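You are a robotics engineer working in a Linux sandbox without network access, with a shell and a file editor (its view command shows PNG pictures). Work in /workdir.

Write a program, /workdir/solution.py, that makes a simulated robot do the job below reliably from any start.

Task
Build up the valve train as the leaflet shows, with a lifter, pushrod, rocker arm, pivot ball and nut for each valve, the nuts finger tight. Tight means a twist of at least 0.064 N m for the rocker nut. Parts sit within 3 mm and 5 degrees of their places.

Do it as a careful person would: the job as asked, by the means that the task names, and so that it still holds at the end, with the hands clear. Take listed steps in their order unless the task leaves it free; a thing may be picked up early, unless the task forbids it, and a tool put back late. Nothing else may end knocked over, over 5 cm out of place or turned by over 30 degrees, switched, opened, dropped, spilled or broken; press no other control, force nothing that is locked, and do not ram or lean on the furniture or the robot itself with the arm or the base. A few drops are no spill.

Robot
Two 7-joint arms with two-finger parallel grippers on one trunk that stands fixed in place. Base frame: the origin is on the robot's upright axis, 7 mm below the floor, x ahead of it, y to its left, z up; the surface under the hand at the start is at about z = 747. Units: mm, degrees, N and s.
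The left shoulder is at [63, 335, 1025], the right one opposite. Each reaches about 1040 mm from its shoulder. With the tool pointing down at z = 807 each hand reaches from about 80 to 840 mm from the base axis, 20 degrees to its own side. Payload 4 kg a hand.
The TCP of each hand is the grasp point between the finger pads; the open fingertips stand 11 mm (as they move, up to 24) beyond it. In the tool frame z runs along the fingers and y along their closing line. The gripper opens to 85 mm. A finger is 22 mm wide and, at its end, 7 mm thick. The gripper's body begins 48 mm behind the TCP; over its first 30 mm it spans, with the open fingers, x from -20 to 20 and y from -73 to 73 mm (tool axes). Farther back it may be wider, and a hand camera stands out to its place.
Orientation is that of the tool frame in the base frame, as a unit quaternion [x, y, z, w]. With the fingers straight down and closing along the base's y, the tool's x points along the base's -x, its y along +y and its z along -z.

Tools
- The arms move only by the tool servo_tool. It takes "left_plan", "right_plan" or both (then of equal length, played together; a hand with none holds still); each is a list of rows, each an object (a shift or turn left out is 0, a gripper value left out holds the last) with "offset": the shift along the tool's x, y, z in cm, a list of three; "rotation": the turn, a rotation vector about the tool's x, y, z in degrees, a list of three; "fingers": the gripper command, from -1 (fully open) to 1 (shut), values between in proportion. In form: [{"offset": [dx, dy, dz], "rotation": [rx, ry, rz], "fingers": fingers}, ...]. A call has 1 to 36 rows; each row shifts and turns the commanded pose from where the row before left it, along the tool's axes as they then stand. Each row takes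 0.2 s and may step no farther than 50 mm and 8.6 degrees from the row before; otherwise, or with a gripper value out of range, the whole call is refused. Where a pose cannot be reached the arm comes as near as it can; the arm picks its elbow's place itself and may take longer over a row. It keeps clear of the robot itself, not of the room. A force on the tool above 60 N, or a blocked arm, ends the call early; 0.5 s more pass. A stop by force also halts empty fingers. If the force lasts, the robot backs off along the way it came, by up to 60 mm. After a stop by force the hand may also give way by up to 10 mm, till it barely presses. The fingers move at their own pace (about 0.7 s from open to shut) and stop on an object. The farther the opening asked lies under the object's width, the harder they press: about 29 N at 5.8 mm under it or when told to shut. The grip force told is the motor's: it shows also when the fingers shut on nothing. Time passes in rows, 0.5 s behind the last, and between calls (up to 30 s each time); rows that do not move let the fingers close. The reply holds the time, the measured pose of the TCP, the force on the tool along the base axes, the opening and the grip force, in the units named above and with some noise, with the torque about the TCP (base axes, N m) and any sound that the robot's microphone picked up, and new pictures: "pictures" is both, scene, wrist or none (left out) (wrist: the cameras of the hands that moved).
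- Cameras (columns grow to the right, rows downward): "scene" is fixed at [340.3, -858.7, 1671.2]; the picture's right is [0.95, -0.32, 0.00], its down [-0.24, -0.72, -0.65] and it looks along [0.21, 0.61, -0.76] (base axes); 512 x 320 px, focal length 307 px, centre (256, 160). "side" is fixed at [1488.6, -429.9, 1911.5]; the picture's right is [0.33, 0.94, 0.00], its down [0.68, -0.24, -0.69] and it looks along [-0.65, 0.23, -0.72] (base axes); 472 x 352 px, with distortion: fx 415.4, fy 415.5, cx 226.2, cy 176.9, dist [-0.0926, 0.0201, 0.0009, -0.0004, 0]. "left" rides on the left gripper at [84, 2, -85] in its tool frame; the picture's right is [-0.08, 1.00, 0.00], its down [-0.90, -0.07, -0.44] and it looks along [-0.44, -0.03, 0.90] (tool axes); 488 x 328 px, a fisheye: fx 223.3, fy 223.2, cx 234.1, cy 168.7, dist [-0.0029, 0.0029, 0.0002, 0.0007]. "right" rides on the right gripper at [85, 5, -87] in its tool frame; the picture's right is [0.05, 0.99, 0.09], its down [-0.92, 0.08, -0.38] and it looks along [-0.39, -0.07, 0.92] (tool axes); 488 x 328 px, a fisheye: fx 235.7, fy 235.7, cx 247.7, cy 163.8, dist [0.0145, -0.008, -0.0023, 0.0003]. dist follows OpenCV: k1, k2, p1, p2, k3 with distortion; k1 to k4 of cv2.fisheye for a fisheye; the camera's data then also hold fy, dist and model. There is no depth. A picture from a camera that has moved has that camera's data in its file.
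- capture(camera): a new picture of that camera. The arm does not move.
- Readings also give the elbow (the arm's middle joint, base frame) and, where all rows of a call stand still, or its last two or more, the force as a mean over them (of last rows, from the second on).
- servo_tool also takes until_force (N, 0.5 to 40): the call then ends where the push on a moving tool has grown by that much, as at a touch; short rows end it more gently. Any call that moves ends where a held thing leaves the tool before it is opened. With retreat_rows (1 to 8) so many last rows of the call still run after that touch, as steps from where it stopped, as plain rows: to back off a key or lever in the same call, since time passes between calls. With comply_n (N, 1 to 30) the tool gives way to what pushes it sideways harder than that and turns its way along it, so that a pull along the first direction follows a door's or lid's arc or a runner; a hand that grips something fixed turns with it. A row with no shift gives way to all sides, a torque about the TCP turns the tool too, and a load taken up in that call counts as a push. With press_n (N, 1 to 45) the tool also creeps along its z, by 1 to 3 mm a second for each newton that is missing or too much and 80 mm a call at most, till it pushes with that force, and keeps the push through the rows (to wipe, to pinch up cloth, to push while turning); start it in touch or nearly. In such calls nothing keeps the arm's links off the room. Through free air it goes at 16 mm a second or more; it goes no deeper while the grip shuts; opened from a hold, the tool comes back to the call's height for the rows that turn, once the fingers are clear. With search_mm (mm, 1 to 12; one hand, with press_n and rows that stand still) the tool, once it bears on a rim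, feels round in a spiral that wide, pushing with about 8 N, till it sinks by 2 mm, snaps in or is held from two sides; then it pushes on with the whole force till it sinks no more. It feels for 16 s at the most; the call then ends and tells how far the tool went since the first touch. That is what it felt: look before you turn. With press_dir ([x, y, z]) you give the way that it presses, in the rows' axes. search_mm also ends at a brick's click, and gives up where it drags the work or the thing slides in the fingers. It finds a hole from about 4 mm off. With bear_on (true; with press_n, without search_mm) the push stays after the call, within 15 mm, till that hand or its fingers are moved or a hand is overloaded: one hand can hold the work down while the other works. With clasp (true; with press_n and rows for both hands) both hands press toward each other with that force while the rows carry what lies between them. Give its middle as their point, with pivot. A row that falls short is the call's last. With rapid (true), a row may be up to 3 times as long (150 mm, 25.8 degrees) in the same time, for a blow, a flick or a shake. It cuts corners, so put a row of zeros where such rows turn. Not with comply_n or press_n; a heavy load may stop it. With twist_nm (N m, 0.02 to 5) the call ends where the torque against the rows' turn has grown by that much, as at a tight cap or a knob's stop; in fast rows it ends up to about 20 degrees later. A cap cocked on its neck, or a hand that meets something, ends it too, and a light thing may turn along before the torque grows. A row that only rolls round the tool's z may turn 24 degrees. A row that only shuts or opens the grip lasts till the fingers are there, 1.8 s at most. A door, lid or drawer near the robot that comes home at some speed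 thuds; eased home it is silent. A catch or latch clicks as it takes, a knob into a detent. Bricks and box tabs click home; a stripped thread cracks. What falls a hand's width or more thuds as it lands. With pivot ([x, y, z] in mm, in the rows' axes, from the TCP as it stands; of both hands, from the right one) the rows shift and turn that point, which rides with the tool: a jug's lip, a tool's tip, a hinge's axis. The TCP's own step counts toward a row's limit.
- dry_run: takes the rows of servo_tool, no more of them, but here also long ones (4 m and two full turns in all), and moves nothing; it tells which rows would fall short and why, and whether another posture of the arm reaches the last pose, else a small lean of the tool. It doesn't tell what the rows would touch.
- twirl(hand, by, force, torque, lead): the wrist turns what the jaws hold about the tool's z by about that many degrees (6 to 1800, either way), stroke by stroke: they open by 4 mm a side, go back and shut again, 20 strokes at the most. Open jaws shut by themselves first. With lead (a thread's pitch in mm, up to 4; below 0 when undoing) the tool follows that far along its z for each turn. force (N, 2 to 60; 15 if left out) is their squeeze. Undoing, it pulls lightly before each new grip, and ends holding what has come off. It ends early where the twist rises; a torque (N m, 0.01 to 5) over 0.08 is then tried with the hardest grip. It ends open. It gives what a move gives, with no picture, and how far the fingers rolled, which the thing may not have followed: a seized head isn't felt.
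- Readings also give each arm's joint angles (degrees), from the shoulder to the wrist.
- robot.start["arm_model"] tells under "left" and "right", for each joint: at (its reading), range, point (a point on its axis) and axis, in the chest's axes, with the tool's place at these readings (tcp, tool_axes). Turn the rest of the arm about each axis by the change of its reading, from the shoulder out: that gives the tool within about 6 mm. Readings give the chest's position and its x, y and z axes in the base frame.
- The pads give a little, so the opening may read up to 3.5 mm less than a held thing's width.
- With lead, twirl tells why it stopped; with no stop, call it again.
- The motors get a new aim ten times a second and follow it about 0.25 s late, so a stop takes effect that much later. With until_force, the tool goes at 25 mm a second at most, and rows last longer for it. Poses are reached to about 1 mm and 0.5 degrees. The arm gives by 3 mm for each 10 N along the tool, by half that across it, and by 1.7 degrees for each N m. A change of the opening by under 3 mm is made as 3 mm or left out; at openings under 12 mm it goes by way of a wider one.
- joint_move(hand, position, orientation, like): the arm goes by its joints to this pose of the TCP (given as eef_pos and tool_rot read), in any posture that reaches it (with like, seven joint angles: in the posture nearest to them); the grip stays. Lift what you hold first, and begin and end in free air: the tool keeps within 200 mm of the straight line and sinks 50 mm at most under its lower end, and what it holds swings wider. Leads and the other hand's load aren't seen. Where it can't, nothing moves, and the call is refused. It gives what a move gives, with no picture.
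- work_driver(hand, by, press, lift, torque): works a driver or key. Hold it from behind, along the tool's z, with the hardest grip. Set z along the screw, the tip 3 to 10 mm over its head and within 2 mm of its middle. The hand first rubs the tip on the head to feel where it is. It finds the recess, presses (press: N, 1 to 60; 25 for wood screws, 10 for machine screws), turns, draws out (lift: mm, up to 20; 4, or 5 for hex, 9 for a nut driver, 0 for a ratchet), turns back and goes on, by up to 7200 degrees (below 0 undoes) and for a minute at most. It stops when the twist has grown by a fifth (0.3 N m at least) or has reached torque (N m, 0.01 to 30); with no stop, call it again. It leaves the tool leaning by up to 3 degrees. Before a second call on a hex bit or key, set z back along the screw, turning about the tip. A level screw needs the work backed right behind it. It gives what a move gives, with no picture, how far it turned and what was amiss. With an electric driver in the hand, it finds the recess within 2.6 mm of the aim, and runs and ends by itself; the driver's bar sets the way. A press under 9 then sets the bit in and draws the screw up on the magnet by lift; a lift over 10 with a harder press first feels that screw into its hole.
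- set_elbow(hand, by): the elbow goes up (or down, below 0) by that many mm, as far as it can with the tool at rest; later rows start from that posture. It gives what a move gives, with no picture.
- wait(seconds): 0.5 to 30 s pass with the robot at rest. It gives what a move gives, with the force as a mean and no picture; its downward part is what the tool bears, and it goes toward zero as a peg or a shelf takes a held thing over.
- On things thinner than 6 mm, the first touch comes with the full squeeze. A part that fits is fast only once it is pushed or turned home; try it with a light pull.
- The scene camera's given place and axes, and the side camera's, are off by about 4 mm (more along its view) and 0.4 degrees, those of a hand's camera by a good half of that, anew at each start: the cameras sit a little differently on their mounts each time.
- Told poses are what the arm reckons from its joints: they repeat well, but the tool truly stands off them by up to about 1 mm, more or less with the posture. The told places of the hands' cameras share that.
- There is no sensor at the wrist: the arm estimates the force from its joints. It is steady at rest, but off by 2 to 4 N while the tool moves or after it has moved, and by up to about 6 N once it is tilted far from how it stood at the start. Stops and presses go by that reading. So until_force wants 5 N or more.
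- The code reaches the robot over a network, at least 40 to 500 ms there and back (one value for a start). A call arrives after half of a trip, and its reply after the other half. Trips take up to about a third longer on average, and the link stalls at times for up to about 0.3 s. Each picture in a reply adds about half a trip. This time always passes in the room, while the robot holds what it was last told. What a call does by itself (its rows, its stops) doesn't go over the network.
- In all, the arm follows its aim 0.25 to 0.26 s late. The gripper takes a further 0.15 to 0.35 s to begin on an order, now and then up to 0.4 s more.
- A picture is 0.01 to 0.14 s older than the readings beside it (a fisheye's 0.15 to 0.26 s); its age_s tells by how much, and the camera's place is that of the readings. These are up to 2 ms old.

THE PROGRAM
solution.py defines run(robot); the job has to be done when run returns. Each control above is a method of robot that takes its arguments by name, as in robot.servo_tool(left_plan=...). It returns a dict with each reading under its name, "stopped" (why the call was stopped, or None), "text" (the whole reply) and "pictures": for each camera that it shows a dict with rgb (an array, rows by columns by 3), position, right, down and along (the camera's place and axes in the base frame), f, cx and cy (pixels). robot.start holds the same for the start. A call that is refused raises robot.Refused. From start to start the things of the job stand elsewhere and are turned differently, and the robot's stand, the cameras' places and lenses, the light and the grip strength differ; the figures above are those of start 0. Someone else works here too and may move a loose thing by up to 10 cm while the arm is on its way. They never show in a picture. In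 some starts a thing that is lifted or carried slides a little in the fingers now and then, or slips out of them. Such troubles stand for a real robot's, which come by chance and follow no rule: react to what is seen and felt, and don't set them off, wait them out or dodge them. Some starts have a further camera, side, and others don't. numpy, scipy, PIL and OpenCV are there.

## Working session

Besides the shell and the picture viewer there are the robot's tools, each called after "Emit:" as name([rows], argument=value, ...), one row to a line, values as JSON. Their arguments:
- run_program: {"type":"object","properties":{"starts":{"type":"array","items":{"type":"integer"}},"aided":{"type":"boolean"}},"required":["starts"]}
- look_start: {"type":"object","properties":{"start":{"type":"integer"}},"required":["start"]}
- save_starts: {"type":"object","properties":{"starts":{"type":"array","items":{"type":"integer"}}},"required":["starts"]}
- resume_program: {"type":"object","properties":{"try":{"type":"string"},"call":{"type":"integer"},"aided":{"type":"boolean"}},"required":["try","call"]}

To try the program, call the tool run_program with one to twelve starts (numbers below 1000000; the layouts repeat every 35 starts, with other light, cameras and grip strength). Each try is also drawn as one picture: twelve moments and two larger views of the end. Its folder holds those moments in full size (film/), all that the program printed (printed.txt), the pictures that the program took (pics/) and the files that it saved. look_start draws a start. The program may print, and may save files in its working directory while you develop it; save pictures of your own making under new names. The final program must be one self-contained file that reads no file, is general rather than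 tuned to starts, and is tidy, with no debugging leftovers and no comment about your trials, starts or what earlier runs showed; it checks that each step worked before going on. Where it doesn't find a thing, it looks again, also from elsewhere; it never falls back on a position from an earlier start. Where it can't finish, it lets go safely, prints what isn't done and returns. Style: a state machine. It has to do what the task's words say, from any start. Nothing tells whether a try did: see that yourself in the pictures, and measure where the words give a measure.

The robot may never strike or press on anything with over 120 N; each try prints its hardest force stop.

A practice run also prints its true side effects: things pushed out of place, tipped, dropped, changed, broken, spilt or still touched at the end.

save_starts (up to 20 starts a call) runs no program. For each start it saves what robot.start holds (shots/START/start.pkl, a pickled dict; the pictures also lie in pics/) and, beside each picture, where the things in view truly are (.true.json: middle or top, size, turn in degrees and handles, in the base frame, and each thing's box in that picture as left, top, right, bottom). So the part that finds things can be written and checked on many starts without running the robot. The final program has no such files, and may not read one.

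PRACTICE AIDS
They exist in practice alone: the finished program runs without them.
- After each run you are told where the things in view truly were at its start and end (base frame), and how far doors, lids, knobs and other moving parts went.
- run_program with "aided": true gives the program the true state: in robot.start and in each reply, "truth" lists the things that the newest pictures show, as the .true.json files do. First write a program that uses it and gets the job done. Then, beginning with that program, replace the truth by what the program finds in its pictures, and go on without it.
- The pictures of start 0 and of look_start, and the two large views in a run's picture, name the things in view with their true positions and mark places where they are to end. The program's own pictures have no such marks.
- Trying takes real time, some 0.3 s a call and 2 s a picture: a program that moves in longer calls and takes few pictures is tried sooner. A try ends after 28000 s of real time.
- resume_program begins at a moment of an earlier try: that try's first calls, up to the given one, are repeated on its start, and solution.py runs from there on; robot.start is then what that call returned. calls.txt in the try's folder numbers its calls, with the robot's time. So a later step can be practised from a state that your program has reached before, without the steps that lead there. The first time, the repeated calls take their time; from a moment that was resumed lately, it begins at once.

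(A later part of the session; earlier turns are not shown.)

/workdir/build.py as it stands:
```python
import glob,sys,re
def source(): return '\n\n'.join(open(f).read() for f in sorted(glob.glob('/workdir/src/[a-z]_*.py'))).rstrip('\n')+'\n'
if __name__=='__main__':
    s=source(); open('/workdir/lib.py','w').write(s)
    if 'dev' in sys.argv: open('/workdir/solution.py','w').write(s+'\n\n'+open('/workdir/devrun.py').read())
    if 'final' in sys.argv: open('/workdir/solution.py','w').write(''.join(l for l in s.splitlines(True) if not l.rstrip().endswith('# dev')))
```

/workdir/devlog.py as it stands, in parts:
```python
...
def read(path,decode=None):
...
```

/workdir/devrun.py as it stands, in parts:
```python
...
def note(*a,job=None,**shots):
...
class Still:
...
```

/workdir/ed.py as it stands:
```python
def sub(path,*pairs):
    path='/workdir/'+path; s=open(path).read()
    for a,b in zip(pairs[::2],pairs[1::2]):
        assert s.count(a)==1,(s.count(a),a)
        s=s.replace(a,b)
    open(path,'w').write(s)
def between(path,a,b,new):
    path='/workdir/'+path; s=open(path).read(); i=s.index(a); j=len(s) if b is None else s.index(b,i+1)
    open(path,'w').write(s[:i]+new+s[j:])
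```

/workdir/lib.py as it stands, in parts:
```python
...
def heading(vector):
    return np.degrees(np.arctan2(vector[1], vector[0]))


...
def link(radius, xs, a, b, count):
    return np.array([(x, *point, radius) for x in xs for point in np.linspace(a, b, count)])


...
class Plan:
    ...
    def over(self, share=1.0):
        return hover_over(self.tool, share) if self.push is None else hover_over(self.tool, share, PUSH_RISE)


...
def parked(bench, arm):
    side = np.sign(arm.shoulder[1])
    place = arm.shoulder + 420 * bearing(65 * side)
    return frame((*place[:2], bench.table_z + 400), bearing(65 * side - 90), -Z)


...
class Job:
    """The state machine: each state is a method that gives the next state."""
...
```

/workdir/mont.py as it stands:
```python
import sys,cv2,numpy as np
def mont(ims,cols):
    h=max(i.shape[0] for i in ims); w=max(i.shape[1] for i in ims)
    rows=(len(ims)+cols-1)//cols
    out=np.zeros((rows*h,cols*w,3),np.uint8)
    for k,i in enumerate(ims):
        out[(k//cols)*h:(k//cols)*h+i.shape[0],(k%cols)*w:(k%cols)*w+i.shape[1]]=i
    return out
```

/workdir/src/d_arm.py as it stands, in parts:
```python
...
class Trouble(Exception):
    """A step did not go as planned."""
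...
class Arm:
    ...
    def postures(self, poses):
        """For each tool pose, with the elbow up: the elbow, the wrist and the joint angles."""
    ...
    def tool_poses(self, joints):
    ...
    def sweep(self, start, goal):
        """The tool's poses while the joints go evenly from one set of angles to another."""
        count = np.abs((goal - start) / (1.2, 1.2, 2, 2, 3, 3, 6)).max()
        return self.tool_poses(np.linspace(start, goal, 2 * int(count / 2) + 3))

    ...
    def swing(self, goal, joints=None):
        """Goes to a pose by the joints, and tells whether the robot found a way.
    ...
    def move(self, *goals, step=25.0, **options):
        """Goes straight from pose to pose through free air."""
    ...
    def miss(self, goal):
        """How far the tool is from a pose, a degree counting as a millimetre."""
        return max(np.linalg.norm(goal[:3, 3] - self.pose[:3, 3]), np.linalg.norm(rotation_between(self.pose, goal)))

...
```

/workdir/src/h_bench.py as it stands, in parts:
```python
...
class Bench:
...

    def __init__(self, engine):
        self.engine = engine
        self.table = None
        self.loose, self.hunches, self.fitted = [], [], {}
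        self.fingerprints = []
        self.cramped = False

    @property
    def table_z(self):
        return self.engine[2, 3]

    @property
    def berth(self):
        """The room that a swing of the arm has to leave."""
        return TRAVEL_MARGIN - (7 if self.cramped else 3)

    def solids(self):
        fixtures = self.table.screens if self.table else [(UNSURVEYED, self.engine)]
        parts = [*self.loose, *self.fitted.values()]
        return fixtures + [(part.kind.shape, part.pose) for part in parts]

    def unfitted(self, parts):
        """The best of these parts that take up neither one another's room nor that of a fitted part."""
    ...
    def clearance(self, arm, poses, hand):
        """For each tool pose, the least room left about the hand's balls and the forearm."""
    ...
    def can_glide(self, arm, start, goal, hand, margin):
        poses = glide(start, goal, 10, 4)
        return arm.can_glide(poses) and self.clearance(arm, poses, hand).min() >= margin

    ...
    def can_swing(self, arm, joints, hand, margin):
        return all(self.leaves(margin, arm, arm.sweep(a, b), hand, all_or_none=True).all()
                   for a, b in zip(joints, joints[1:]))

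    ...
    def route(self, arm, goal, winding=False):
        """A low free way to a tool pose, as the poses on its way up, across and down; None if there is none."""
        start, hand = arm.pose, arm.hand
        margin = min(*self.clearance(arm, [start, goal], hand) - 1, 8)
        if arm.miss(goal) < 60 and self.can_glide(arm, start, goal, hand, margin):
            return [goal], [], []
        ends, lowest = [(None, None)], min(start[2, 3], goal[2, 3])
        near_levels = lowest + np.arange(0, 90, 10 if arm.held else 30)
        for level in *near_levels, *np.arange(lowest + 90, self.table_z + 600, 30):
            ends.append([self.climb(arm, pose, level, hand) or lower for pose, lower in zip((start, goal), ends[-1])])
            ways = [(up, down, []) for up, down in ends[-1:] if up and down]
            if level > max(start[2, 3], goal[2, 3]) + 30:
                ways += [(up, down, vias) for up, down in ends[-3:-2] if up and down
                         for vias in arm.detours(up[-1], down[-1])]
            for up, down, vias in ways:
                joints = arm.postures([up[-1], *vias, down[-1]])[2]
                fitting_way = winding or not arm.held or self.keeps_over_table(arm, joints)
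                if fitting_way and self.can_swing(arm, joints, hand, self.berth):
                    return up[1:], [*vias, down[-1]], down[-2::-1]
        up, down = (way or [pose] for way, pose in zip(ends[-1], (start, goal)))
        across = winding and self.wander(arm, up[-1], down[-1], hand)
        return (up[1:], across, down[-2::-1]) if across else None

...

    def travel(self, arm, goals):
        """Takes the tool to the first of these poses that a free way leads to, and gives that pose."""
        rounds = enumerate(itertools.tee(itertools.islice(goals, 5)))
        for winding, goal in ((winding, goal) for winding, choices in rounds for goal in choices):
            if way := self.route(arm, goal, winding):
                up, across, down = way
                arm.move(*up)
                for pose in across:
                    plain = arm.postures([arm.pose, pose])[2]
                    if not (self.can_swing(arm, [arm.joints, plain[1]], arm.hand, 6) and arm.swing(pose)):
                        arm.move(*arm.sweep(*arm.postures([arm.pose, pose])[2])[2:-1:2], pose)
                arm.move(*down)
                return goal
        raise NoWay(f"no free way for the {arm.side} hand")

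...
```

Emit:
resume_program(try="039_start94", call=124, aided=true)

```text
start 94: the program ran to its end; ended at 300 s after 0 calls; force stops 0; side effects: the hand isn't clear of vt rod1; picture: runs/041_start94/film.png
truly, at the start (base frame, mm): hydraulic lifter middle [342.0, 0.0, 764.0], turned -172.0 degrees; pushrod middle [605.0, 152.0, 817.0], turned -87.0 degrees; pressed rocker arm middle [685.0, -374.0, 748.0], turned 61.0 degrees; pivot ball middle [294.0, -288.0, 745.0], turned -12.0 degrees; hydraulic lifter middle [413.0, 183.0, 764.0], turned 179.0 degrees; pushrod middle [608.0, 104.0, 817.0], turned -87.0 degrees; pressed rocker arm middle [550.0, -326.0, 756.0], turned -71.0 degrees; pivot ball middle [375.0, -309.0, 745.0], turned 110.0 degrees; hydraulic lifter middle [581.0, 22.0, 773.0], turned 46.0 degrees; pushrod middle [611.0, 55.0, 817.0], turned -87.0 degrees; pressed rocker arm middle [322.0, -382.0, 748.0], turned 113.0 degrees; pivot ball middle [364.0, -228.0, 745.0], turned -161.0 degrees; hydraulic lifter middle [331.0, 67.0, 764.0], turned -108.0 degrees; pushrod middle [614.0, 7.0, 817.0], turned -87.0 degrees; pressed rocker arm middle [336.0, -597.0, 748.0], turned 7.0 degrees; pivot ball middle [697.0, -597.0, 745.0], turned -134.0 degrees
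truly, at the end (base frame, mm): hydraulic lifter middle [342.0, 0.0, 764.0], turned -172.0 degrees; pushrod middle [605.0, 152.0, 817.0], turned -87.0 degrees; pressed rocker arm middle [685.0, -374.0, 748.0], turned 61.0 degrees; pivot ball middle [294.0, -288.0, 745.0], turned -12.0 degrees; hydraulic lifter middle [450.0, -163.0, 791.0], turned -117.0 degrees; pushrod middle [608.0, 104.0, 817.0], turned -87.0 degrees; pressed rocker arm middle [550.0, -326.0, 756.0], turned -71.0 degrees; pivot ball middle [375.0, -309.0, 745.0], turned 110.0 degrees; hydraulic lifter middle [581.0, 22.0, 773.0], turned 46.0 degrees; pushrod middle [611.0, 55.0, 817.0], turned -87.0 degrees; pressed rocker arm middle [322.0, -382.0, 748.0], turned 113.0 degrees; pivot ball middle [364.0, -228.0, 745.0], turned -161.0 degrees; hydraulic lifter middle [454.0, -219.0, 791.0], turned -8.0 degrees; pushrod middle [614.0, 7.0, 817.0], turned -87.0 degrees; pressed rocker arm middle [336.0, -597.0, 748.0], turned 7.0 degrees; pivot ball middle [697.0, -597.0, 745.0], turned -134.0 degrees
{'left_eef_pos': [558.2, 70.7, 858.0], 'left_tool_rot': [0.967, -0.195, -0.02, 0.16], 'left_joint angles': [-11.5, 60.5, -63.1, 78.3, -142.7, -63.3, 155.0], 'left_elbow': [414.1, 411.1, 1237.1], 'left_contact_force': [-0.6, 1.6, 0.1], 'left_finger_gap': 30.8}
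```

```bash
cd /workdir && cat > t81.py <<'E'
"""odd postures: where they begin and end"""
from dv import *
np.set_printoptions(precision=0,suppress=True,linewidth=200)
n=0;jm=0;ref=0;devs=[]
for d in sorted(sum((glob.glob('/workdir/runs/%03d_start*'%int(a)) for a in sys.argv[1:]),[])):
    try: L=devlog.read(d+'/log.pkl',0)
    except Exception: continue
    n+=1; odd={'left':0,'right':0}; prev={}
    for i,e in enumerate(L):
        if e[0]=='joint_move':
            jm+=1
            if 'left_joint angles' not in e[2]: ref+=1
            else:
                dv=np.abs(np.array(e[2][e[1]['hand']+'_joint angles'])-e[1]['like']).max(); devs.append(dv)
                if dv>25: print(' dev',d[-12:],i,prev[e[1]['hand']],'like',np.array(e[1]['like']),'got',np.array(e[2][e[1]['hand']+'_joint angles']))
        for h in odd:
            if h+'_joint angles' not in e[2]: continue
            j=np.array(e[2][h+'_joint angles']); o=j[5]<0 or abs(j[2])>55
            if o!=odd[h]: print(d[-12:],i,e[0],h[0],prev[h],'->',j)
            odd[h]=o; prev[h]=j
print(n,jm,ref,np.percentile(devs,[50,90,99,99.9]))
print(L[0][2]['arm_model']['left']['range'])
E
python t81.py 24 25 26 27 28 30 32 36 | cut -c1-200 | tail -40
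```

```text
/024_start11 713 twirl r [ 34.  30.  -0.  72.   0.  78. -21.] -> [  65.   38.   59.   75.  -33.   84. -175.]
/024_start11 716 twirl r [  66.   38.   60.   76.  -33.   83. -176.] -> [  58.   33.   40.   76.  -20.   78. -121.]Traceback (most recent call last):
  File "/workdir/t81.py", line 19, in <module>
    if o!=odd[h]: print(d[-12:],i,e[0],h[0],prev[h],'->',j)
                                            ~~~~^^^
KeyError: 'right'
```

Emit:
resume_program(try="039_start94", call=119, aided=true)

```text
start 94: the program ran to its end; ended at 291 s after 0 calls; force stops 0; side effects: none; picture: runs/042_start94/film.png
truly, at the start (base frame, mm): hydraulic lifter middle [342.0, 0.0, 764.0], turned -172.0 degrees; pushrod middle [605.0, 152.0, 817.0], turned -87.0 degrees; pressed rocker arm middle [685.0, -374.0, 748.0], turned 61.0 degrees; pivot ball middle [294.0, -288.0, 745.0], turned -12.0 degrees; hydraulic lifter middle [413.0, 183.0, 764.0], turned 179.0 degrees; pushrod middle [608.0, 104.0, 817.0], turned -87.0 degrees; pressed rocker arm middle [550.0, -326.0, 756.0], turned -71.0 degrees; pivot ball middle [375.0, -309.0, 745.0], turned 110.0 degrees; hydraulic lifter middle [581.0, 22.0, 773.0], turned 46.0 degrees; pushrod middle [611.0, 55.0, 817.0], turned -87.0 degrees; pressed rocker arm middle [322.0, -382.0, 748.0], turned 113.0 degrees; pivot ball middle [364.0, -228.0, 745.0], turned -161.0 degrees; hydraulic lifter middle [331.0, 67.0, 764.0], turned -108.0 degrees; pushrod middle [614.0, 7.0, 817.0], turned -87.0 degrees; pressed rocker arm middle [336.0, -597.0, 748.0], turned 7.0 degrees; pivot ball middle [697.0, -597.0, 745.0], turned -134.0 degrees
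truly, at the end (base frame, mm): hydraulic lifter middle [342.0, 0.0, 764.0], turned -172.0 degrees; pushrod middle [605.0, 152.0, 817.0], turned -87.0 degrees; pressed rocker arm middle [685.0, -374.0, 748.0], turned 61.0 degrees; pivot ball middle [294.0, -288.0, 745.0], turned -12.0 degrees; hydraulic lifter middle [450.0, -163.0, 791.0], turned -117.0 degrees; pushrod middle [608.0, 104.0, 817.0], turned -87.0 degrees; pressed rocker arm middle [550.0, -326.0, 756.0], turned -71.0 degrees; pivot ball middle [375.0, -309.0, 745.0], turned 110.0 degrees; hydraulic lifter middle [581.0, 22.0, 773.0], turned 46.0 degrees; pushrod middle [611.0, 55.0, 817.0], turned -87.0 degrees; pressed rocker arm middle [322.0, -382.0, 748.0], turned 113.0 degrees; pivot ball middle [364.0, -228.0, 745.0], turned -161.0 degrees; hydraulic lifter middle [454.0, -219.0, 791.0], turned -8.0 degrees; pushrod middle [614.0, 7.0, 817.0], turned -87.0 degrees; pressed rocker arm middle [336.0, -597.0, 748.0], turned 7.0 degrees; pivot ball middle [697.0, -597.0, 745.0], turned -134.0 degrees
{'left_eef_pos': [243.2, -165.2, 944.7], 'left_tool_rot': [-0.342, 0.852, -0.311, -0.246], 'left_joint angles': [45.8, 25.4, -3.3, 116.8, -78.5, 37.6, 153.6], 'left_elbow': [189.1, 205.1, 1405.1], 'left_contact_force': [-0.5, 0.8, -1.5], 'left_finger_gap': 30.8}
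```

```bash
cd /workdir && sed -i "s/h\[0\],prev\[h\]/h[0],prev.get(h)/; s/if o!=odd\[h\]: print/if o!=odd[h] and i>6: print/" t81.py && python t81.py 24 25 26 27 28 30 32 36 | cut -c1-200 | tail -40
```

```text
/027_start43 1018 twirl r [  49.   30.   64.   94.  -28.   73. -161.] -> [ 43.  26.  52.  94. -22.  70. -90.]
/027_start46 748 twirl r [ 35.  30.   0.  73.   0.  77. -21.] -> [  65.   39.   59.   74.  -33.   85. -175.]
/027_start46 751 twirl r [  66.   38.   59.   76.  -33.   82. -176.] -> [  55.   32.   36.   76.  -18.   77. -121.]
/027_start51 613 servo_tool r [-55.  52. -46. 138.  -7.   5. -76.] -> [-102.   11.  -89.  116.  -26.   65.  -80.]
/027_start51 614 joint_move r [-102.   11.  -89.  116.  -26.   65.  -80.] -> [-59.  17. -46. 108.  -1.  62. -75.]
/027_start51 691 twirl r [  40.   25.   54.   93.  -22.   73. -135.] -> [  41.   26.   56.   93.  -24.   73. -133.]
/027_start51 692 twirl r [  41.   26.   56.   93.  -24.   73. -133.] -> [ 28.  22.  36.  92. -15.  71. -32.]
/028_start41 903 twirl l [-28.  31. -54.  87.  25.  75. 148.] -> [-29.  32. -55.  87.  26.  76. 126.]
/028_start41 910 servo_tool l [-29.  29. -56.  77.  23.  87. 129.] -> [ 26.  63. -37.  42.  37.  89.  94.]
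/028_start41 950 twirl l [-3. 20. -2. 89.  1. 71. 12.] -> [-39.  31. -59.  88.  28.  76. 167.]
/028_start41 952 twirl l [-39.  32. -60.  89.  28.  75. 168.] -> [-25.  23. -33.  90.  13.  69.  38.]
/028_start47 808 twirl r [-13.  27.   1.  80.  -0.  72. -16.] -> [  20.   35.   57.   82.  -29.   78. -171.]
/028_start47 811 twirl r [  19.   36.   57.   82.  -30.   79. -171.] -> [ -0.  29.  22.  81. -11.  73. -34.]
/028_start47 907 twirl r [  21.   30.   47.   85.  -23.   74. -152.] -> [  26.   33.   56.   85.  -28.   75. -148.]
/028_start47 908 twirl r [  26.   33.   56.   85.  -28.   75. -148.] -> [  8.  27.  24.  85. -11.  70.  -7.]
/028_start52 709 twirl r [ 35.  31.  -0.  73.  -0.  75. -23.] -> [ 73.  44.  72.  78. -43.  87.  -6.]
/028_start52 718 twirl r [ 68.  43.  67.  73. -39.  88.   7.] -> [ 50.  33.  26.  72. -14.  79. -22.]
/028_start53 795 twirl r [ 26.  32.   1.  70.  -2.  79. -22.] -> [  60.   67.  112.   73.  -73.  118. -175.]
/028_start53 816 joint_move r [ 56.  38.  62.  65. -33.  94.  29.] -> [ -3.  26.  32.  68. -17.  95.  15.]
 dev /028_start54 120 [ 18.  -3.  -8. 136.  29.  37. -77.] like [-40.   1.   0. 132. -30.  37.  74.] got [ -9.   0.  32. 133. -30.  37.  75.]
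 dev /028_start54 296 [  28.   50.    3.   28.  -18.   77. -132.] like [ 36.  46.   2.  36.  -8.  74. -72.] got [  29.   54.    2.   18.  -16.   85. -124.]
/028_start56 598 twirl r [ 32.  27.   0.  80.  -0.  74. -21.] -> [  66.   35.   59.   82.  -30.   80. -176.]
/028_start56 600 twirl r [  66.   34.   58.   82.  -30.   79. -175.] -> [ 46.  27.  24.  82. -12.  72. -77.]
/028_start56 644 twirl r [  58.   27.   48.   88.  -21.   74. -175.] -> [  62.   30.   56.   88.  -26.   76. -170.]
/028_start56 645 twirl r [  62.   30.   56.   88.  -26.   76. -170.] -> [ 50.  26.  36.  88. -16.  72. -54.]
/028_start56 746 twirl r [ 20.  20.   0.  90.  -0.  70. -23.] -> [  62.   29.   66.   93.  -28.   76. -175.]
/028_start56 748 twirl r [  63.   29.   67.   94.  -28.   75. -176.] -> [ 47.  22.  39.  94. -15.  69. -66.]
/028_start57 810 twirl r [  9.  30.   1.  76.  -1.  74. -20.] -> [  39.   37.   56.   78.  -31.   80. -176.]
/028_start57 812 twirl r [  40.   38.   57.   79.  -31.   80. -175.] -> [  27.   32.   32.   78.  -16.   74. -102.]
 dev /030_start65 664 [28. 24.  0. 97. -0. 59. -1.] like [ 31.  49.  -0.  30.  -0. 101. -26.] got [30. 32.  2. 77. -1. 72. -7.]
 dev /032_start82 133 [ 26.  33.   0. 109. -12.  50. -29.] like [ -13.   22.   -0.  133.  -32.   13. -121.] got [  7.  30.  -2. 117. -23.  38. -60.]
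 dev 036_start107 166 [ 42.  39.   1.  88.  -6.  54. -76.] like [38. 39.  1. 88. -1. 52. 33.] got [ 41.  40.   1.  86.  -3.  56. -38.]
/036_start84 448 servo_tool r [ 36.  44.  40. 110. -43.  41.  61.] -> [ 48.  26.  56.  96. -23.  71.  44.]
/036_start84 449 joint_move r [ 48.  26.  56.  96. -23.  71.  44.] -> [ 32.  35.  26.  65. -10.  84.  16.]
/036_start87 815 twirl r [ 41.  31.  11.  74.  -7.  75. -77.] -> [ 72.  44.  72.  78. -44.  88.  -5.]
/036_start87 820 joint_move r [ 69.  41.  72.  66. -41.  99.  -9.] -> [36. 30. -0. 62.  0. 88. 98.]
/036_start91 801 twirl r [ 46.  20.  45.  97. -15.  68. -92.] -> [  61.   28.   70.   98.  -27.   72. -132.]
/036_start91 808 joint_move r [  63.   23.   72.   89.  -23.   82. -136.] -> [  14.   29.   37.   92.  -18.   70. -130.]
69 16194 2 [ 1.  3. 10. 35.]
[[-175.0, 175.0], [-126.0, 126.0], [-175.0, 175.0], [2.0, 145.0], [-175.0, 175.0], [-117.0, 117.0], [-175.0, 175.0]]
```

Emit:
resume_program(try="039_start94", call=122, aided=true)

```text
start 94: the program ran to its end; ended at 296 s after 0 calls; force stops 0; side effects: none; picture: runs/043_start94/film.png
truly, at the start (base frame, mm): hydraulic lifter middle [342.0, 0.0, 764.0], turned -172.0 degrees; pushrod middle [605.0, 152.0, 817.0], turned -87.0 degrees; pressed rocker arm middle [685.0, -374.0, 748.0], turned 61.0 degrees; pivot ball middle [294.0, -288.0, 745.0], turned -12.0 degrees; hydraulic lifter middle [413.0, 183.0, 764.0], turned 179.0 degrees; pushrod middle [608.0, 104.0, 817.0], turned -87.0 degrees; pressed rocker arm middle [550.0, -326.0, 756.0], turned -71.0 degrees; pivot ball middle [375.0, -309.0, 745.0], turned 110.0 degrees; hydraulic lifter middle [581.0, 22.0, 773.0], turned 46.0 degrees; pushrod middle [611.0, 55.0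, 817.0], turned -87.0 degrees; pressed rocker arm middle [322.0, -382.0, 748.0], turned 113.0 degrees; pivot ball middle [364.0, -228.0, 745.0], turned -161.0 degrees; hydraulic lifter middle [331.0, 67.0, 764.0], turned -108.0 degrees; pushrod middle [614.0, 7.0, 817.0], turned -87.0 degrees; pressed rocker arm middle [336.0, -597.0, 748.0], turned 7.0 degrees; pivot ball middle [697.0, -597.0, 745.0], turned -134.0 degrees
truly, at the end (base frame, mm): hydraulic lifter middle [342.0, 0.0, 764.0], turned -172.0 degrees; pushrod middle [605.0, 152.0, 817.0], turned -87.0 degrees; pressed rocker arm middle [685.0, -374.0, 748.0], turned 61.0 degrees; pivot ball middle [294.0, -288.0, 745.0], turned -12.0 degrees; hydraulic lifter middle [450.0, -163.0, 791.0], turned -117.0 degrees; pushrod middle [608.0, 104.0, 817.0], turned -87.0 degrees; pressed rocker arm middle [550.0, -326.0, 756.0], turned -71.0 degrees; pivot ball middle [375.0, -309.0, 745.0], turned 110.0 degrees; hydraulic lifter middle [581.0, 22.0, 773.0], turned 46.0 degrees; pushrod middle [611.0, 55.0, 817.0], turned -87.0 degrees; pressed rocker arm middle [322.0, -382.0, 748.0], turned 113.0 degrees; pivot ball middle [364.0, -228.0, 745.0], turned -161.0 degrees; hydraulic lifter middle [454.0, -219.0, 791.0], turned -8.0 degrees; pushrod middle [614.0, 7.0, 817.0], turned -87.0 degrees; pressed rocker arm middle [336.0, -597.0, 748.0], turned 7.0 degrees; pivot ball middle [697.0, -597.0, 745.0], turned -134.0 degrees
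{'left_eef_pos': [527.7, 91.7, 823.5], 'left_tool_rot': [0.858, -0.396, 0.306, 0.119], 'left_joint angles': [20.2, 36.1, 5.0, 125.3, -127.1, 25.8, 155.9], 'left_elbow': [295.1, 249.1, 1364.1], 'left_contact_force': [-0.3, 0.1, -0.8], 'left_finger_gap': 30.8}
```

```bash
cd /workdir && python - <<'E'
from ed import *
sub('src/d_arm.py','''    @property
    def hand(self):
''','''    @property
    def twisted(self):
        """Whether the arm is far from its plain posture, as when the wrist has flipped over."""
        return self.joints[5] < 0 or np.abs(self.joints - self.postures(self.pose)[2]).max() > 110

    @property
    def hand(self):
''')
sub('src/h_bench.py','''        if arm.miss(goal) < 60 and self.can_glide(arm, start, goal, hand, margin):
''','''        gentle = winding or np.abs(arm.postures(goal)[2] - arm.postures(start)[2]).max() < 60
        if gentle and arm.miss(goal) < 60 and self.can_glide(arm, start, goal, hand, margin):
''',
'''    def travel(self, arm, goals):
        """Takes the tool to the first of these poses that a free way leads to, and gives that pose."""
''','''    def untwist(self, arm):
        """Raises the arm from the shoulder and brings it into a plain posture, if there is room for that."""
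        margin = min(self.clearance(arm, arm.tool_poses(arm.joints[None]), arm.hand)[0] - 1, 6)
        for raised, turned in itertools.product((20, 35, 50), (0, 15, -15)):
            high = arm.joints - (turned, raised, 0, 0, 0, 0, 0)
            stages = np.array([high, (heading(arm.pose[:3, 3] - arm.shoulder), 10, 0, 80, 0, 90, 0)])
            if self.can_swing(arm, [arm.joints, *stages], arm.hand, margin):
                note("untwist", arm.joints, raised, turned)  # dev
                for pose, joints in zip(arm.tool_poses(stages), stages):
                    arm.swing(pose, joints)
                return

    def travel(self, arm, goals):
        """Takes the tool to the first of these poses that a free way leads to, and gives that pose."""
        if arm.twisted:
            self.untwist(arm)
''',
'''                        arm.move(*arm.sweep(''','''                        if arm.twisted:
                            raise Trouble(f"the {arm.side} arm is twisted")
                        arm.move(*arm.sweep(''')
E
python build.py dev; python - <<'E'
from dv import *
np.set_printoptions(precision=0,suppress=True,linewidth=200)
# how often would 'twisted' hold in past logs
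cnt=0;mx=[]
for d in sorted(sum((glob.glob('/workdir/runs/%03d_start*'%a) for a in (27,28,30,36)),[])):
    L=devlog.read(d+'/log.pkl',1); job=Job(Still(L[0][2])); m=0
    for i,e in enumerate(L):
        job.link.readings.update({k:v for k,v in e[2].items() if k!='pictures'})
        if i>5 and i%1==0:
            for a in job.arms:
                if a.side+'_plan' in e[1] or e[1].get('hand')==a.side:
                    dv=np.abs(a.joints-a.postures(a.pose)[2]).max(); m=max(m,dv)
                    if a.twisted: print(d[-11:],i,e[0],a.joints,a.postures(a.pose)[2])
    mx.append(m)
print(np.sort(mx))
E
cat > x1.py <<'E'
b=job.bench; arm=job.arm=job.arms[1]; arm.held=None
print(arm.twisted,arm.joints,arm.pose[:3,3],b.clearance(arm,arm.pose,arm.hand))
for _ in range(3):
    try: b.travel(arm,[parked(b,arm)]); break
    except Trouble as t: print('trouble',t)
print(arm.twisted,arm.joints,arm.pose[:3,3])
E
echo "040_start94 98 x1.py" > resume.txt
```

```text
027_start32 824 twirl [ 60.  38. -48.  72.  27.  80. 176.] [[  35.   33.    0.   71.   -1.   75. -164.]]
027_start36 702 twirl [ 62.  30. -66.  95.  28.  74. 173.] [[  19.   20.    0.   93.   -1.   67. -159.]]
027_start36 703 twirl [ 62.  30. -66.  95.  28.  74. 172.] [[  19.   20.    0.   93.   -0.   67. -159.]]
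027_start39 664 twirl [ 68.  37. -57.  77.  30.  83. 175.] [[  37.   29.    0.   75.   -0.   76. -160.]]
027_start39 665 twirl [ 67.  36. -56.  77.  30.  82. 175.] [[  36.   29.    0.   76.    0.   75. -161.]]
027_start39 666 twirl [ 67.  36. -55.  78.  30.  81. 176.] [[  36.   29.    0.   77.    1.   74. -161.]]
027_start39 713 twirl [ 59.  28. -46.  84.  20.  76. 175.] [[  31.   24.    0.   83.   -0.   73. -166.]]
027_start39 714 twirl [ 60.  30. -47.  84.  22.  77. 174.] [[  31.   25.    0.   82.   -0.   73. -166.]]
027_start39 715 twirl [ 59.  30. -47.  84.  22.  76. 174.] [[  30.   25.    0.   83.    0.   72. -167.]]
027_start42 250 joint_move [ 50.  38. -26. 117.  28.  50. 163.] [[  32.   36.    0.  116.   10.   45. -178.]]
027_start43 839 twirl [ 54.  32. -46.  81.  23.  77. 173.] [[  27.   28.    0.   80.   -0.   73. -167.]]
027_start43 840 twirl [ 53.  33. -45.  81.  24.  77. 172.] [[  26.   28.    0.   80.    1.   73. -168.]]
027_start43 841 twirl [ 52.  32. -44.  82.  23.  76. 172.] [[  26.   28.    0.   80.    1.   72. -168.]]
027_start43 890 twirl [ 58.  34. -63.  87.  31.  78. 175.] [[  21.   25.    0.   85.   -0.   70. -157.]]
027_start43 891 twirl [ 58.  35. -63.  86.  31.  78. 175.] [[  21.   25.    0.   85.   -0.   70. -157.]]
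027_start43 892 twirl [ 56.  34. -60.  87.  30.  78. 175.] [[  21.   26.    0.   85.    0.   70. -158.]]
027_start43 939 twirl [ 52.  31. -60.  90.  28.  76. 169.] [[  14.   22.    0.   89.    0.   69. -165.]]
027_start43 940 twirl [ 51.  30. -60.  91.  27.  74. 169.] [[  13.   22.    0.   90.    1.   68. -165.]]
027_start43 941 twirl [ 52.  30. -60.  91.  27.  74. 169.] [[  14.   22.    0.   90.    0.   67. -165.]]
027_start43 1015 twirl [ 47.  30. -62.  93.  28.  74. 162.] [[   7.   21.    0.   91.    0.   68. -172.]]
027_start43 1016 twirl [ 48.  30. -63.  93.  28.  74. 161.] [[   7.   21.    0.   92.   -0.   67. -171.]]
027_start43 1017 twirl [ 49.  30. -64.  94.  28.  73. 161.] [[   7.   21.    0.   93.   -0.   66. -171.]]
027_start46 748 twirl [ 65.  39. -59.  74.  33.  85. 175.] [[  34.   30.    0.   73.    0.   77. -159.]]
027_start46 749 twirl [ 65.  38. -59.  76.  33.  83. 175.] [[  34.   30.    0.   74.    1.   76. -159.]]
027_start46 750 twirl [ 66.  38. -59.  76.  33.  82. 176.] [[  35.   30.    0.   75.   -0.   75. -158.]]
027_start46 800 twirl [ 58.  31. -49.  81.  23.  79. 176.] [[  29.   26.    0.   80.   -0.   75. -164.]]
027_start46 801 twirl [ 58.  31. -48.  82.  24.  77. 175.] [[  29.   26.    0.   81.    0.   73. -165.]]
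027_start46 802 twirl [ 59.  31. -48.  83.  23.  76. 175.] [[  29.   26.    0.   82.    0.   72. -164.]]
027_start51 585 twirl [ 51.  30. -45.  82.  21.  76. 173.] [[  24.   26.    0.   81.    0.   73. -169.]]
027_start51 586 twirl [ 51.  30. -45.  82.  21.  77. 173.] [[  24.   26.    0.   81.   -0.   73. -168.]]
027_start51 587 twirl [ 50.  31. -45.  82.  22.  77. 172.] [[  24.   27.    0.   81.    0.   73. -169.]]
027_start51 634 twirl [ 49.  28. -48.  86.  21.  75. 166.] [[  18.   23.    0.   85.   -0.   71. -175.]]
027_start51 635 twirl [ 49.  28. -48.  86.  21.  75. 166.] [[  18.   24.    0.   85.   -0.   72. -175.]]
027_start51 636 twirl [ 51.  31. -54.  86.  25.  77. 162.] [[  18.   24.    0.   85.    0.   72. -176.]]
028_start39 745 twirl [ 59.  28. -45.  84.  21.  76. 175.] [[  31.   24.    0.   83.    0.   72. -167.]]
028_start39 746 twirl [ 60.  29. -47.  85.  21.  75. 174.] [[  31.   24.    0.   84.   -0.   71. -166.]]
028_start39 747 twirl [ 60.  29. -46.  85.  21.  74. 175.] [[  31.   25.    0.   84.   -1.   71. -166.]]
028_start39 795 twirl [ 58.  31. -36.  77.  18.  78. 170.] [[  36.   29.    0.   76.    0.   75. -175.]]
028_start39 796 twirl [ 57.  31. -35.  78.  18.  76. 170.] [[  36.   29.    0.   77.    0.   74. -175.]]
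028_start39 797 twirl [ 58.  31. -36.  78.  18.  76. 171.] [[  37.   29.    0.   77.   -1.   74. -174.]]
028_start41 950 twirl [ 39.  31. -59.  88.  28.  76. 167.] [[   1.   20.    0.   90.    0.   70. -168.]]
028_start41 951 twirl [ 39.  32. -60.  89.  28.  75. 168.] [[   2.   20.    0.   90.   -0.   69. -167.]]
028_start47 808 twirl [ 20.  35. -57.  82.  29.  78. 171.] [[ -13.   27.    0.   80.   -1.   72. -163.]]
028_start47 809 twirl [ 19.  36. -57.  81.  29.  79. 171.] [[ -13.   28.    0.   80.   -1.   72. -163.]]
028_start47 810 twirl [ 19.  36. -57.  82.  30.  79. 171.] [[ -14.   28.    0.   80.    0.   72. -164.]]
028_start52 611 twirl [ 55.  29. -41.  82.  19.  75. 164.] [[  30.   26.    0.   81.   -0.   73. -180.]]
028_start52 612 twirl [ 60.  32. -50.  82.  24.  77. 160.] [[  31.   26.    0.   81.   -1.   72. -179.]]
028_start52 613 twirl [ 60.  32. -50.  82.  24.  77. 159.] [[  31.   27.    0.   81.   -1.   73. -179.]]
028_start52 764 twirl [ 57.  29. -53.  86.  23.  77. 169.] [[  24.   23.    0.   85.    0.   72. -169.]]
028_start52 765 twirl [ 56.  29. -52.  86.  24.  76. 168.] [[  24.   24.    0.   85.    1.   72. -170.]]
028_start52 766 twirl [ 56.  29. -52.  87.  24.  76. 169.] [[  24.   24.    0.   86.    1.   71. -170.]]
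028_start53 795 twirl [  60.   67. -112.   73.   73.  118.  175.] [[  26.   31.    0.   72.    1.   78. -137.]]
028_start54 861 twirl [  3.  40. -50.  74.  30.  78. 171.] [[ -23.   31.    0.   75.   -0.   73. -167.]]
028_start54 862 twirl [  4.  41. -51.  74.  30.  78. 171.] [[ -22.   32.    0.   75.   -1.   73. -166.]]
028_start54 973 twirl [  9.  38. -50.  76.  29.  78. 175.] [[ -18.   30.    0.   78.   -0.   72. -162.]]
028_start54 974 twirl [ 10.  39. -52.  77.  30.  78. 176.] [[ -17.   30.    0.   78.   -1.   72. -161.]]
028_start55 677 twirl [ 55.  32. -45.  80.  23.  77. 165.] [[  29.   28.    0.   79.   -0.   73. -176.]]
028_start55 726 twirl [ 53.  35. -36.  73.  20.  78. 174.] [[  33.   32.    0.   72.    0.   76. -171.]]
028_start55 727 twirl [ 53.  34. -35.  73.  19.  77. 175.] [[  34.   32.    0.   72.   -0.   75. -170.]]
028_start56 598 twirl [ 66.  35. -59.  82.  30.  80. 176.] [[  32.   27.    0.   80.    0.   73. -159.]]
028_start56 599 twirl [ 66.  34. -58.  82.  30.  79. 175.] [[  32.   26.    0.   81.    0.   72. -159.]]
028_start56 643 twirl [ 58.  27. -48.  88.  21.  74. 175.] [[  27.   23.    0.   86.    0.   71. -165.]]
028_start56 644 twirl [ 62.  30. -56.  88.  26.  76. 170.] [[  27.   23.    0.   87.    0.   70. -165.]]
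028_start56 746 twirl [ 62.  29. -66.  93.  28.  76. 175.] [[  20.   19.    0.   92.    1.   69. -157.]]
028_start56 747 twirl [ 63.  29. -67.  94.  28.  75. 176.] [[  20.   19.    0.   92.    0.   68. -156.]]
028_start57 810 twirl [ 39.  37. -56.  78.  31.  80. 176.] [[   8.   30.    0.   77.    0.   73. -160.]]
028_start57 811 twirl [ 40.  38. -57.  79.  31.  80. 175.] [[   9.   30.    0.   77.    0.   73. -159.]]
028_start57 1042 twirl [ 46.  38. -49.  74.  29.  81. 175.] [[  20.   33.    0.   72.    0.   75. -163.]]
028_start57 1043 twirl [ 46.  38. -50.  74.  29.  80. 175.] [[  20.   33.    0.   73.    0.   74. -163.]]
028_start58 1224 twirl [ 27.  37. -44.  77.  26.  76. 168.] [[   3.   32.    0.   76.    0.   72. -173.]]
028_start58 1225 twirl [ 28.  37. -44.  76.  25.  76. 168.] [[   4.   33.    0.   75.   -0.   72. -172.]]
028_start58 1226 twirl [ 28.  38. -44.  76.  26.  76. 168.] [[   4.   33.    0.   75.   -0.   72. -172.]]
028_start58 1279 twirl [ 31.  38. -43.  74.  26.  78. 173.] [[   9.   34.    0.   72.    0.   74. -167.]]
028_start58 1280 twirl [ 31.  38. -43.  74.  26.  78. 173.] [[   8.   34.    0.   72.    1.   73. -167.]]
028_start58 1281 twirl [ 31.  38. -43.  74.  26.  77. 173.] [[   8.   34.    0.   73.    1.   72. -167.]]
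[ 20.  22.  23.  24.  25.  27.  30.  30.  35.  35.  37.  38.  39.  40.  43.  44.  45.  45.  46.  48.  50.  54.  55.  55.  56.  58.  72.  72. 109. 313. 331. 335. 335. 338. 338. 339. 340. 340. 340.
 341. 341. 341. 342. 343. 345. 345.]
```

Emit:
resume_program(try="039_start94", call=124, aided=true)

```text
start 94: the program ran to its end; ended at 320 s after 9 calls; force stops 0; side effects: none; picture: runs/044_start94/film.png
truly, at the start (base frame, mm): hydraulic lifter middle [342.0, 0.0, 764.0], turned -172.0 degrees; pushrod middle [605.0, 152.0, 817.0], turned -87.0 degrees; pressed rocker arm middle [685.0, -374.0, 748.0], turned 61.0 degrees; pivot ball middle [294.0, -288.0, 745.0], turned -12.0 degrees; hydraulic lifter middle [413.0, 183.0, 764.0], turned 179.0 degrees; pushrod middle [608.0, 104.0, 817.0], turned -87.0 degrees; pressed rocker arm middle [550.0, -326.0, 756.0], turned -71.0 degrees; pivot ball middle [375.0, -309.0, 745.0], turned 110.0 degrees; hydraulic lifter middle [581.0, 22.0, 773.0], turned 46.0 degrees; pushrod middle [611.0, 55.0, 817.0], turned -87.0 degrees; pressed rocker arm middle [322.0, -382.0, 748.0], turned 113.0 degrees; pivot ball middle [364.0, -228.0, 745.0], turned -161.0 degrees; hydraulic lifter middle [331.0, 67.0, 764.0], turned -108.0 degrees; pushrod middle [614.0, 7.0, 817.0], turned -87.0 degrees; pressed rocker arm middle [336.0, -597.0, 748.0], turned 7.0 degrees; pivot ball middle [697.0, -597.0, 745.0], turned -134.0 degrees
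truly, at the end (base frame, mm): hydraulic lifter middle [342.0, 0.0, 764.0], turned -172.0 degrees; pushrod middle [605.0, 152.0, 817.0], turned -87.0 degrees; pressed rocker arm middle [685.0, -374.0, 748.0], turned 61.0 degrees; pivot ball middle [294.0, -288.0, 745.0], turned -12.0 degrees; hydraulic lifter middle [450.0, -163.0, 791.0], turned -117.0 degrees; pushrod middle [608.0, 104.0, 817.0], turned -87.0 degrees; pressed rocker arm middle [550.0, -326.0, 756.0], turned -71.0 degrees; pivot ball middle [375.0, -309.0, 745.0], turned 110.0 degrees; hydraulic lifter middle [581.0, 22.0, 773.0], turned 46.0 degrees; pushrod middle [611.0, 55.0, 817.0], turned -87.0 degrees; pressed rocker arm middle [322.0, -382.0, 748.0], turned 113.0 degrees; pivot ball middle [364.0, -228.0, 745.0], turned -161.0 degrees; hydraulic lifter middle [454.0, -219.0, 791.0], turned -8.0 degrees; pushrod middle [614.0, 7.0, 817.0], turned -87.0 degrees; pressed rocker arm middle [336.0, -597.0, 748.0], turned 7.0 degrees; pivot ball middle [697.0, -597.0, 745.0], turned -134.0 degrees
```

```bash
cd /workdir; cut -c1-170 runs/044_start94/out.txt; python - <<'E'
import devlog,numpy as np
np.set_printoptions(precision=0,suppress=True,linewidth=200)
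L=devlog.read('runs/044_start94/log.pkl',0)
for e in L[99:]: print(e[0],np.array(e[2].get('left_eef_pos',0)),np.array(e[2].get('left_joint angles',0)),np.array(e[2].get('left_contact_force',0)),e[2].get('stopped'))
E
```

```text
True [  11.5   60.5  -63.1   78.3 -142.7  -63.3  155. ] [558.2  70.7 858. ] [15.4]
trouble the left arm is twisted
  99  301   1      untwist [  12.2   57.5  -68.3   73.9 -143.6  -71.3  154.2] 20 0
False [63.3 14.6  2.2 72.4 -0.3 93.1  0.3] [ 238.5  710.3 1139.4]
servo_tool [559.  71. 920.] [ -12.   58.  -68.   74. -144.  -71.  154.] [-1.  2. -1.] None
joint_move [ 579.   68. 1067.] [ -11.   40.  -70.   73. -140.  -72.  153.] [-1.  2. -1.] None
joint_move [ 754.   -6. 1222.] [  -0.   34.  -51.   73. -105.  -31.  115.] [-1.  0. -2.] None
joint_move [ 659. -144. 1325.] [  8.  26. -36.  76. -70.   8.  77.] [-1.  1. -3.] None
joint_move [ 504. -122. 1202.] [ 18.  18. -17.  78. -36.  49.  39.] [ 0.  1. -0.] None
joint_move [ 404.  151. 1130.] [24. 10. -4. 80.  1. 90. -0.] [-1.  2.  0.] None
joint_move [ 443.  461. 1134.] [-20.  13.  -1.  76.   0.  92.   0.] [1. 1. 0.] None
joint_move [ 237.  711. 1139.] [-64.  14.   2.  72.  -0.  93.   1.] [0. 1. 0.] None
servo_tool [ 238.  710. 1139.] [-63.  15.   2.  72.  -0.  93.   0.] [ 0.  2. -0.] None
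```

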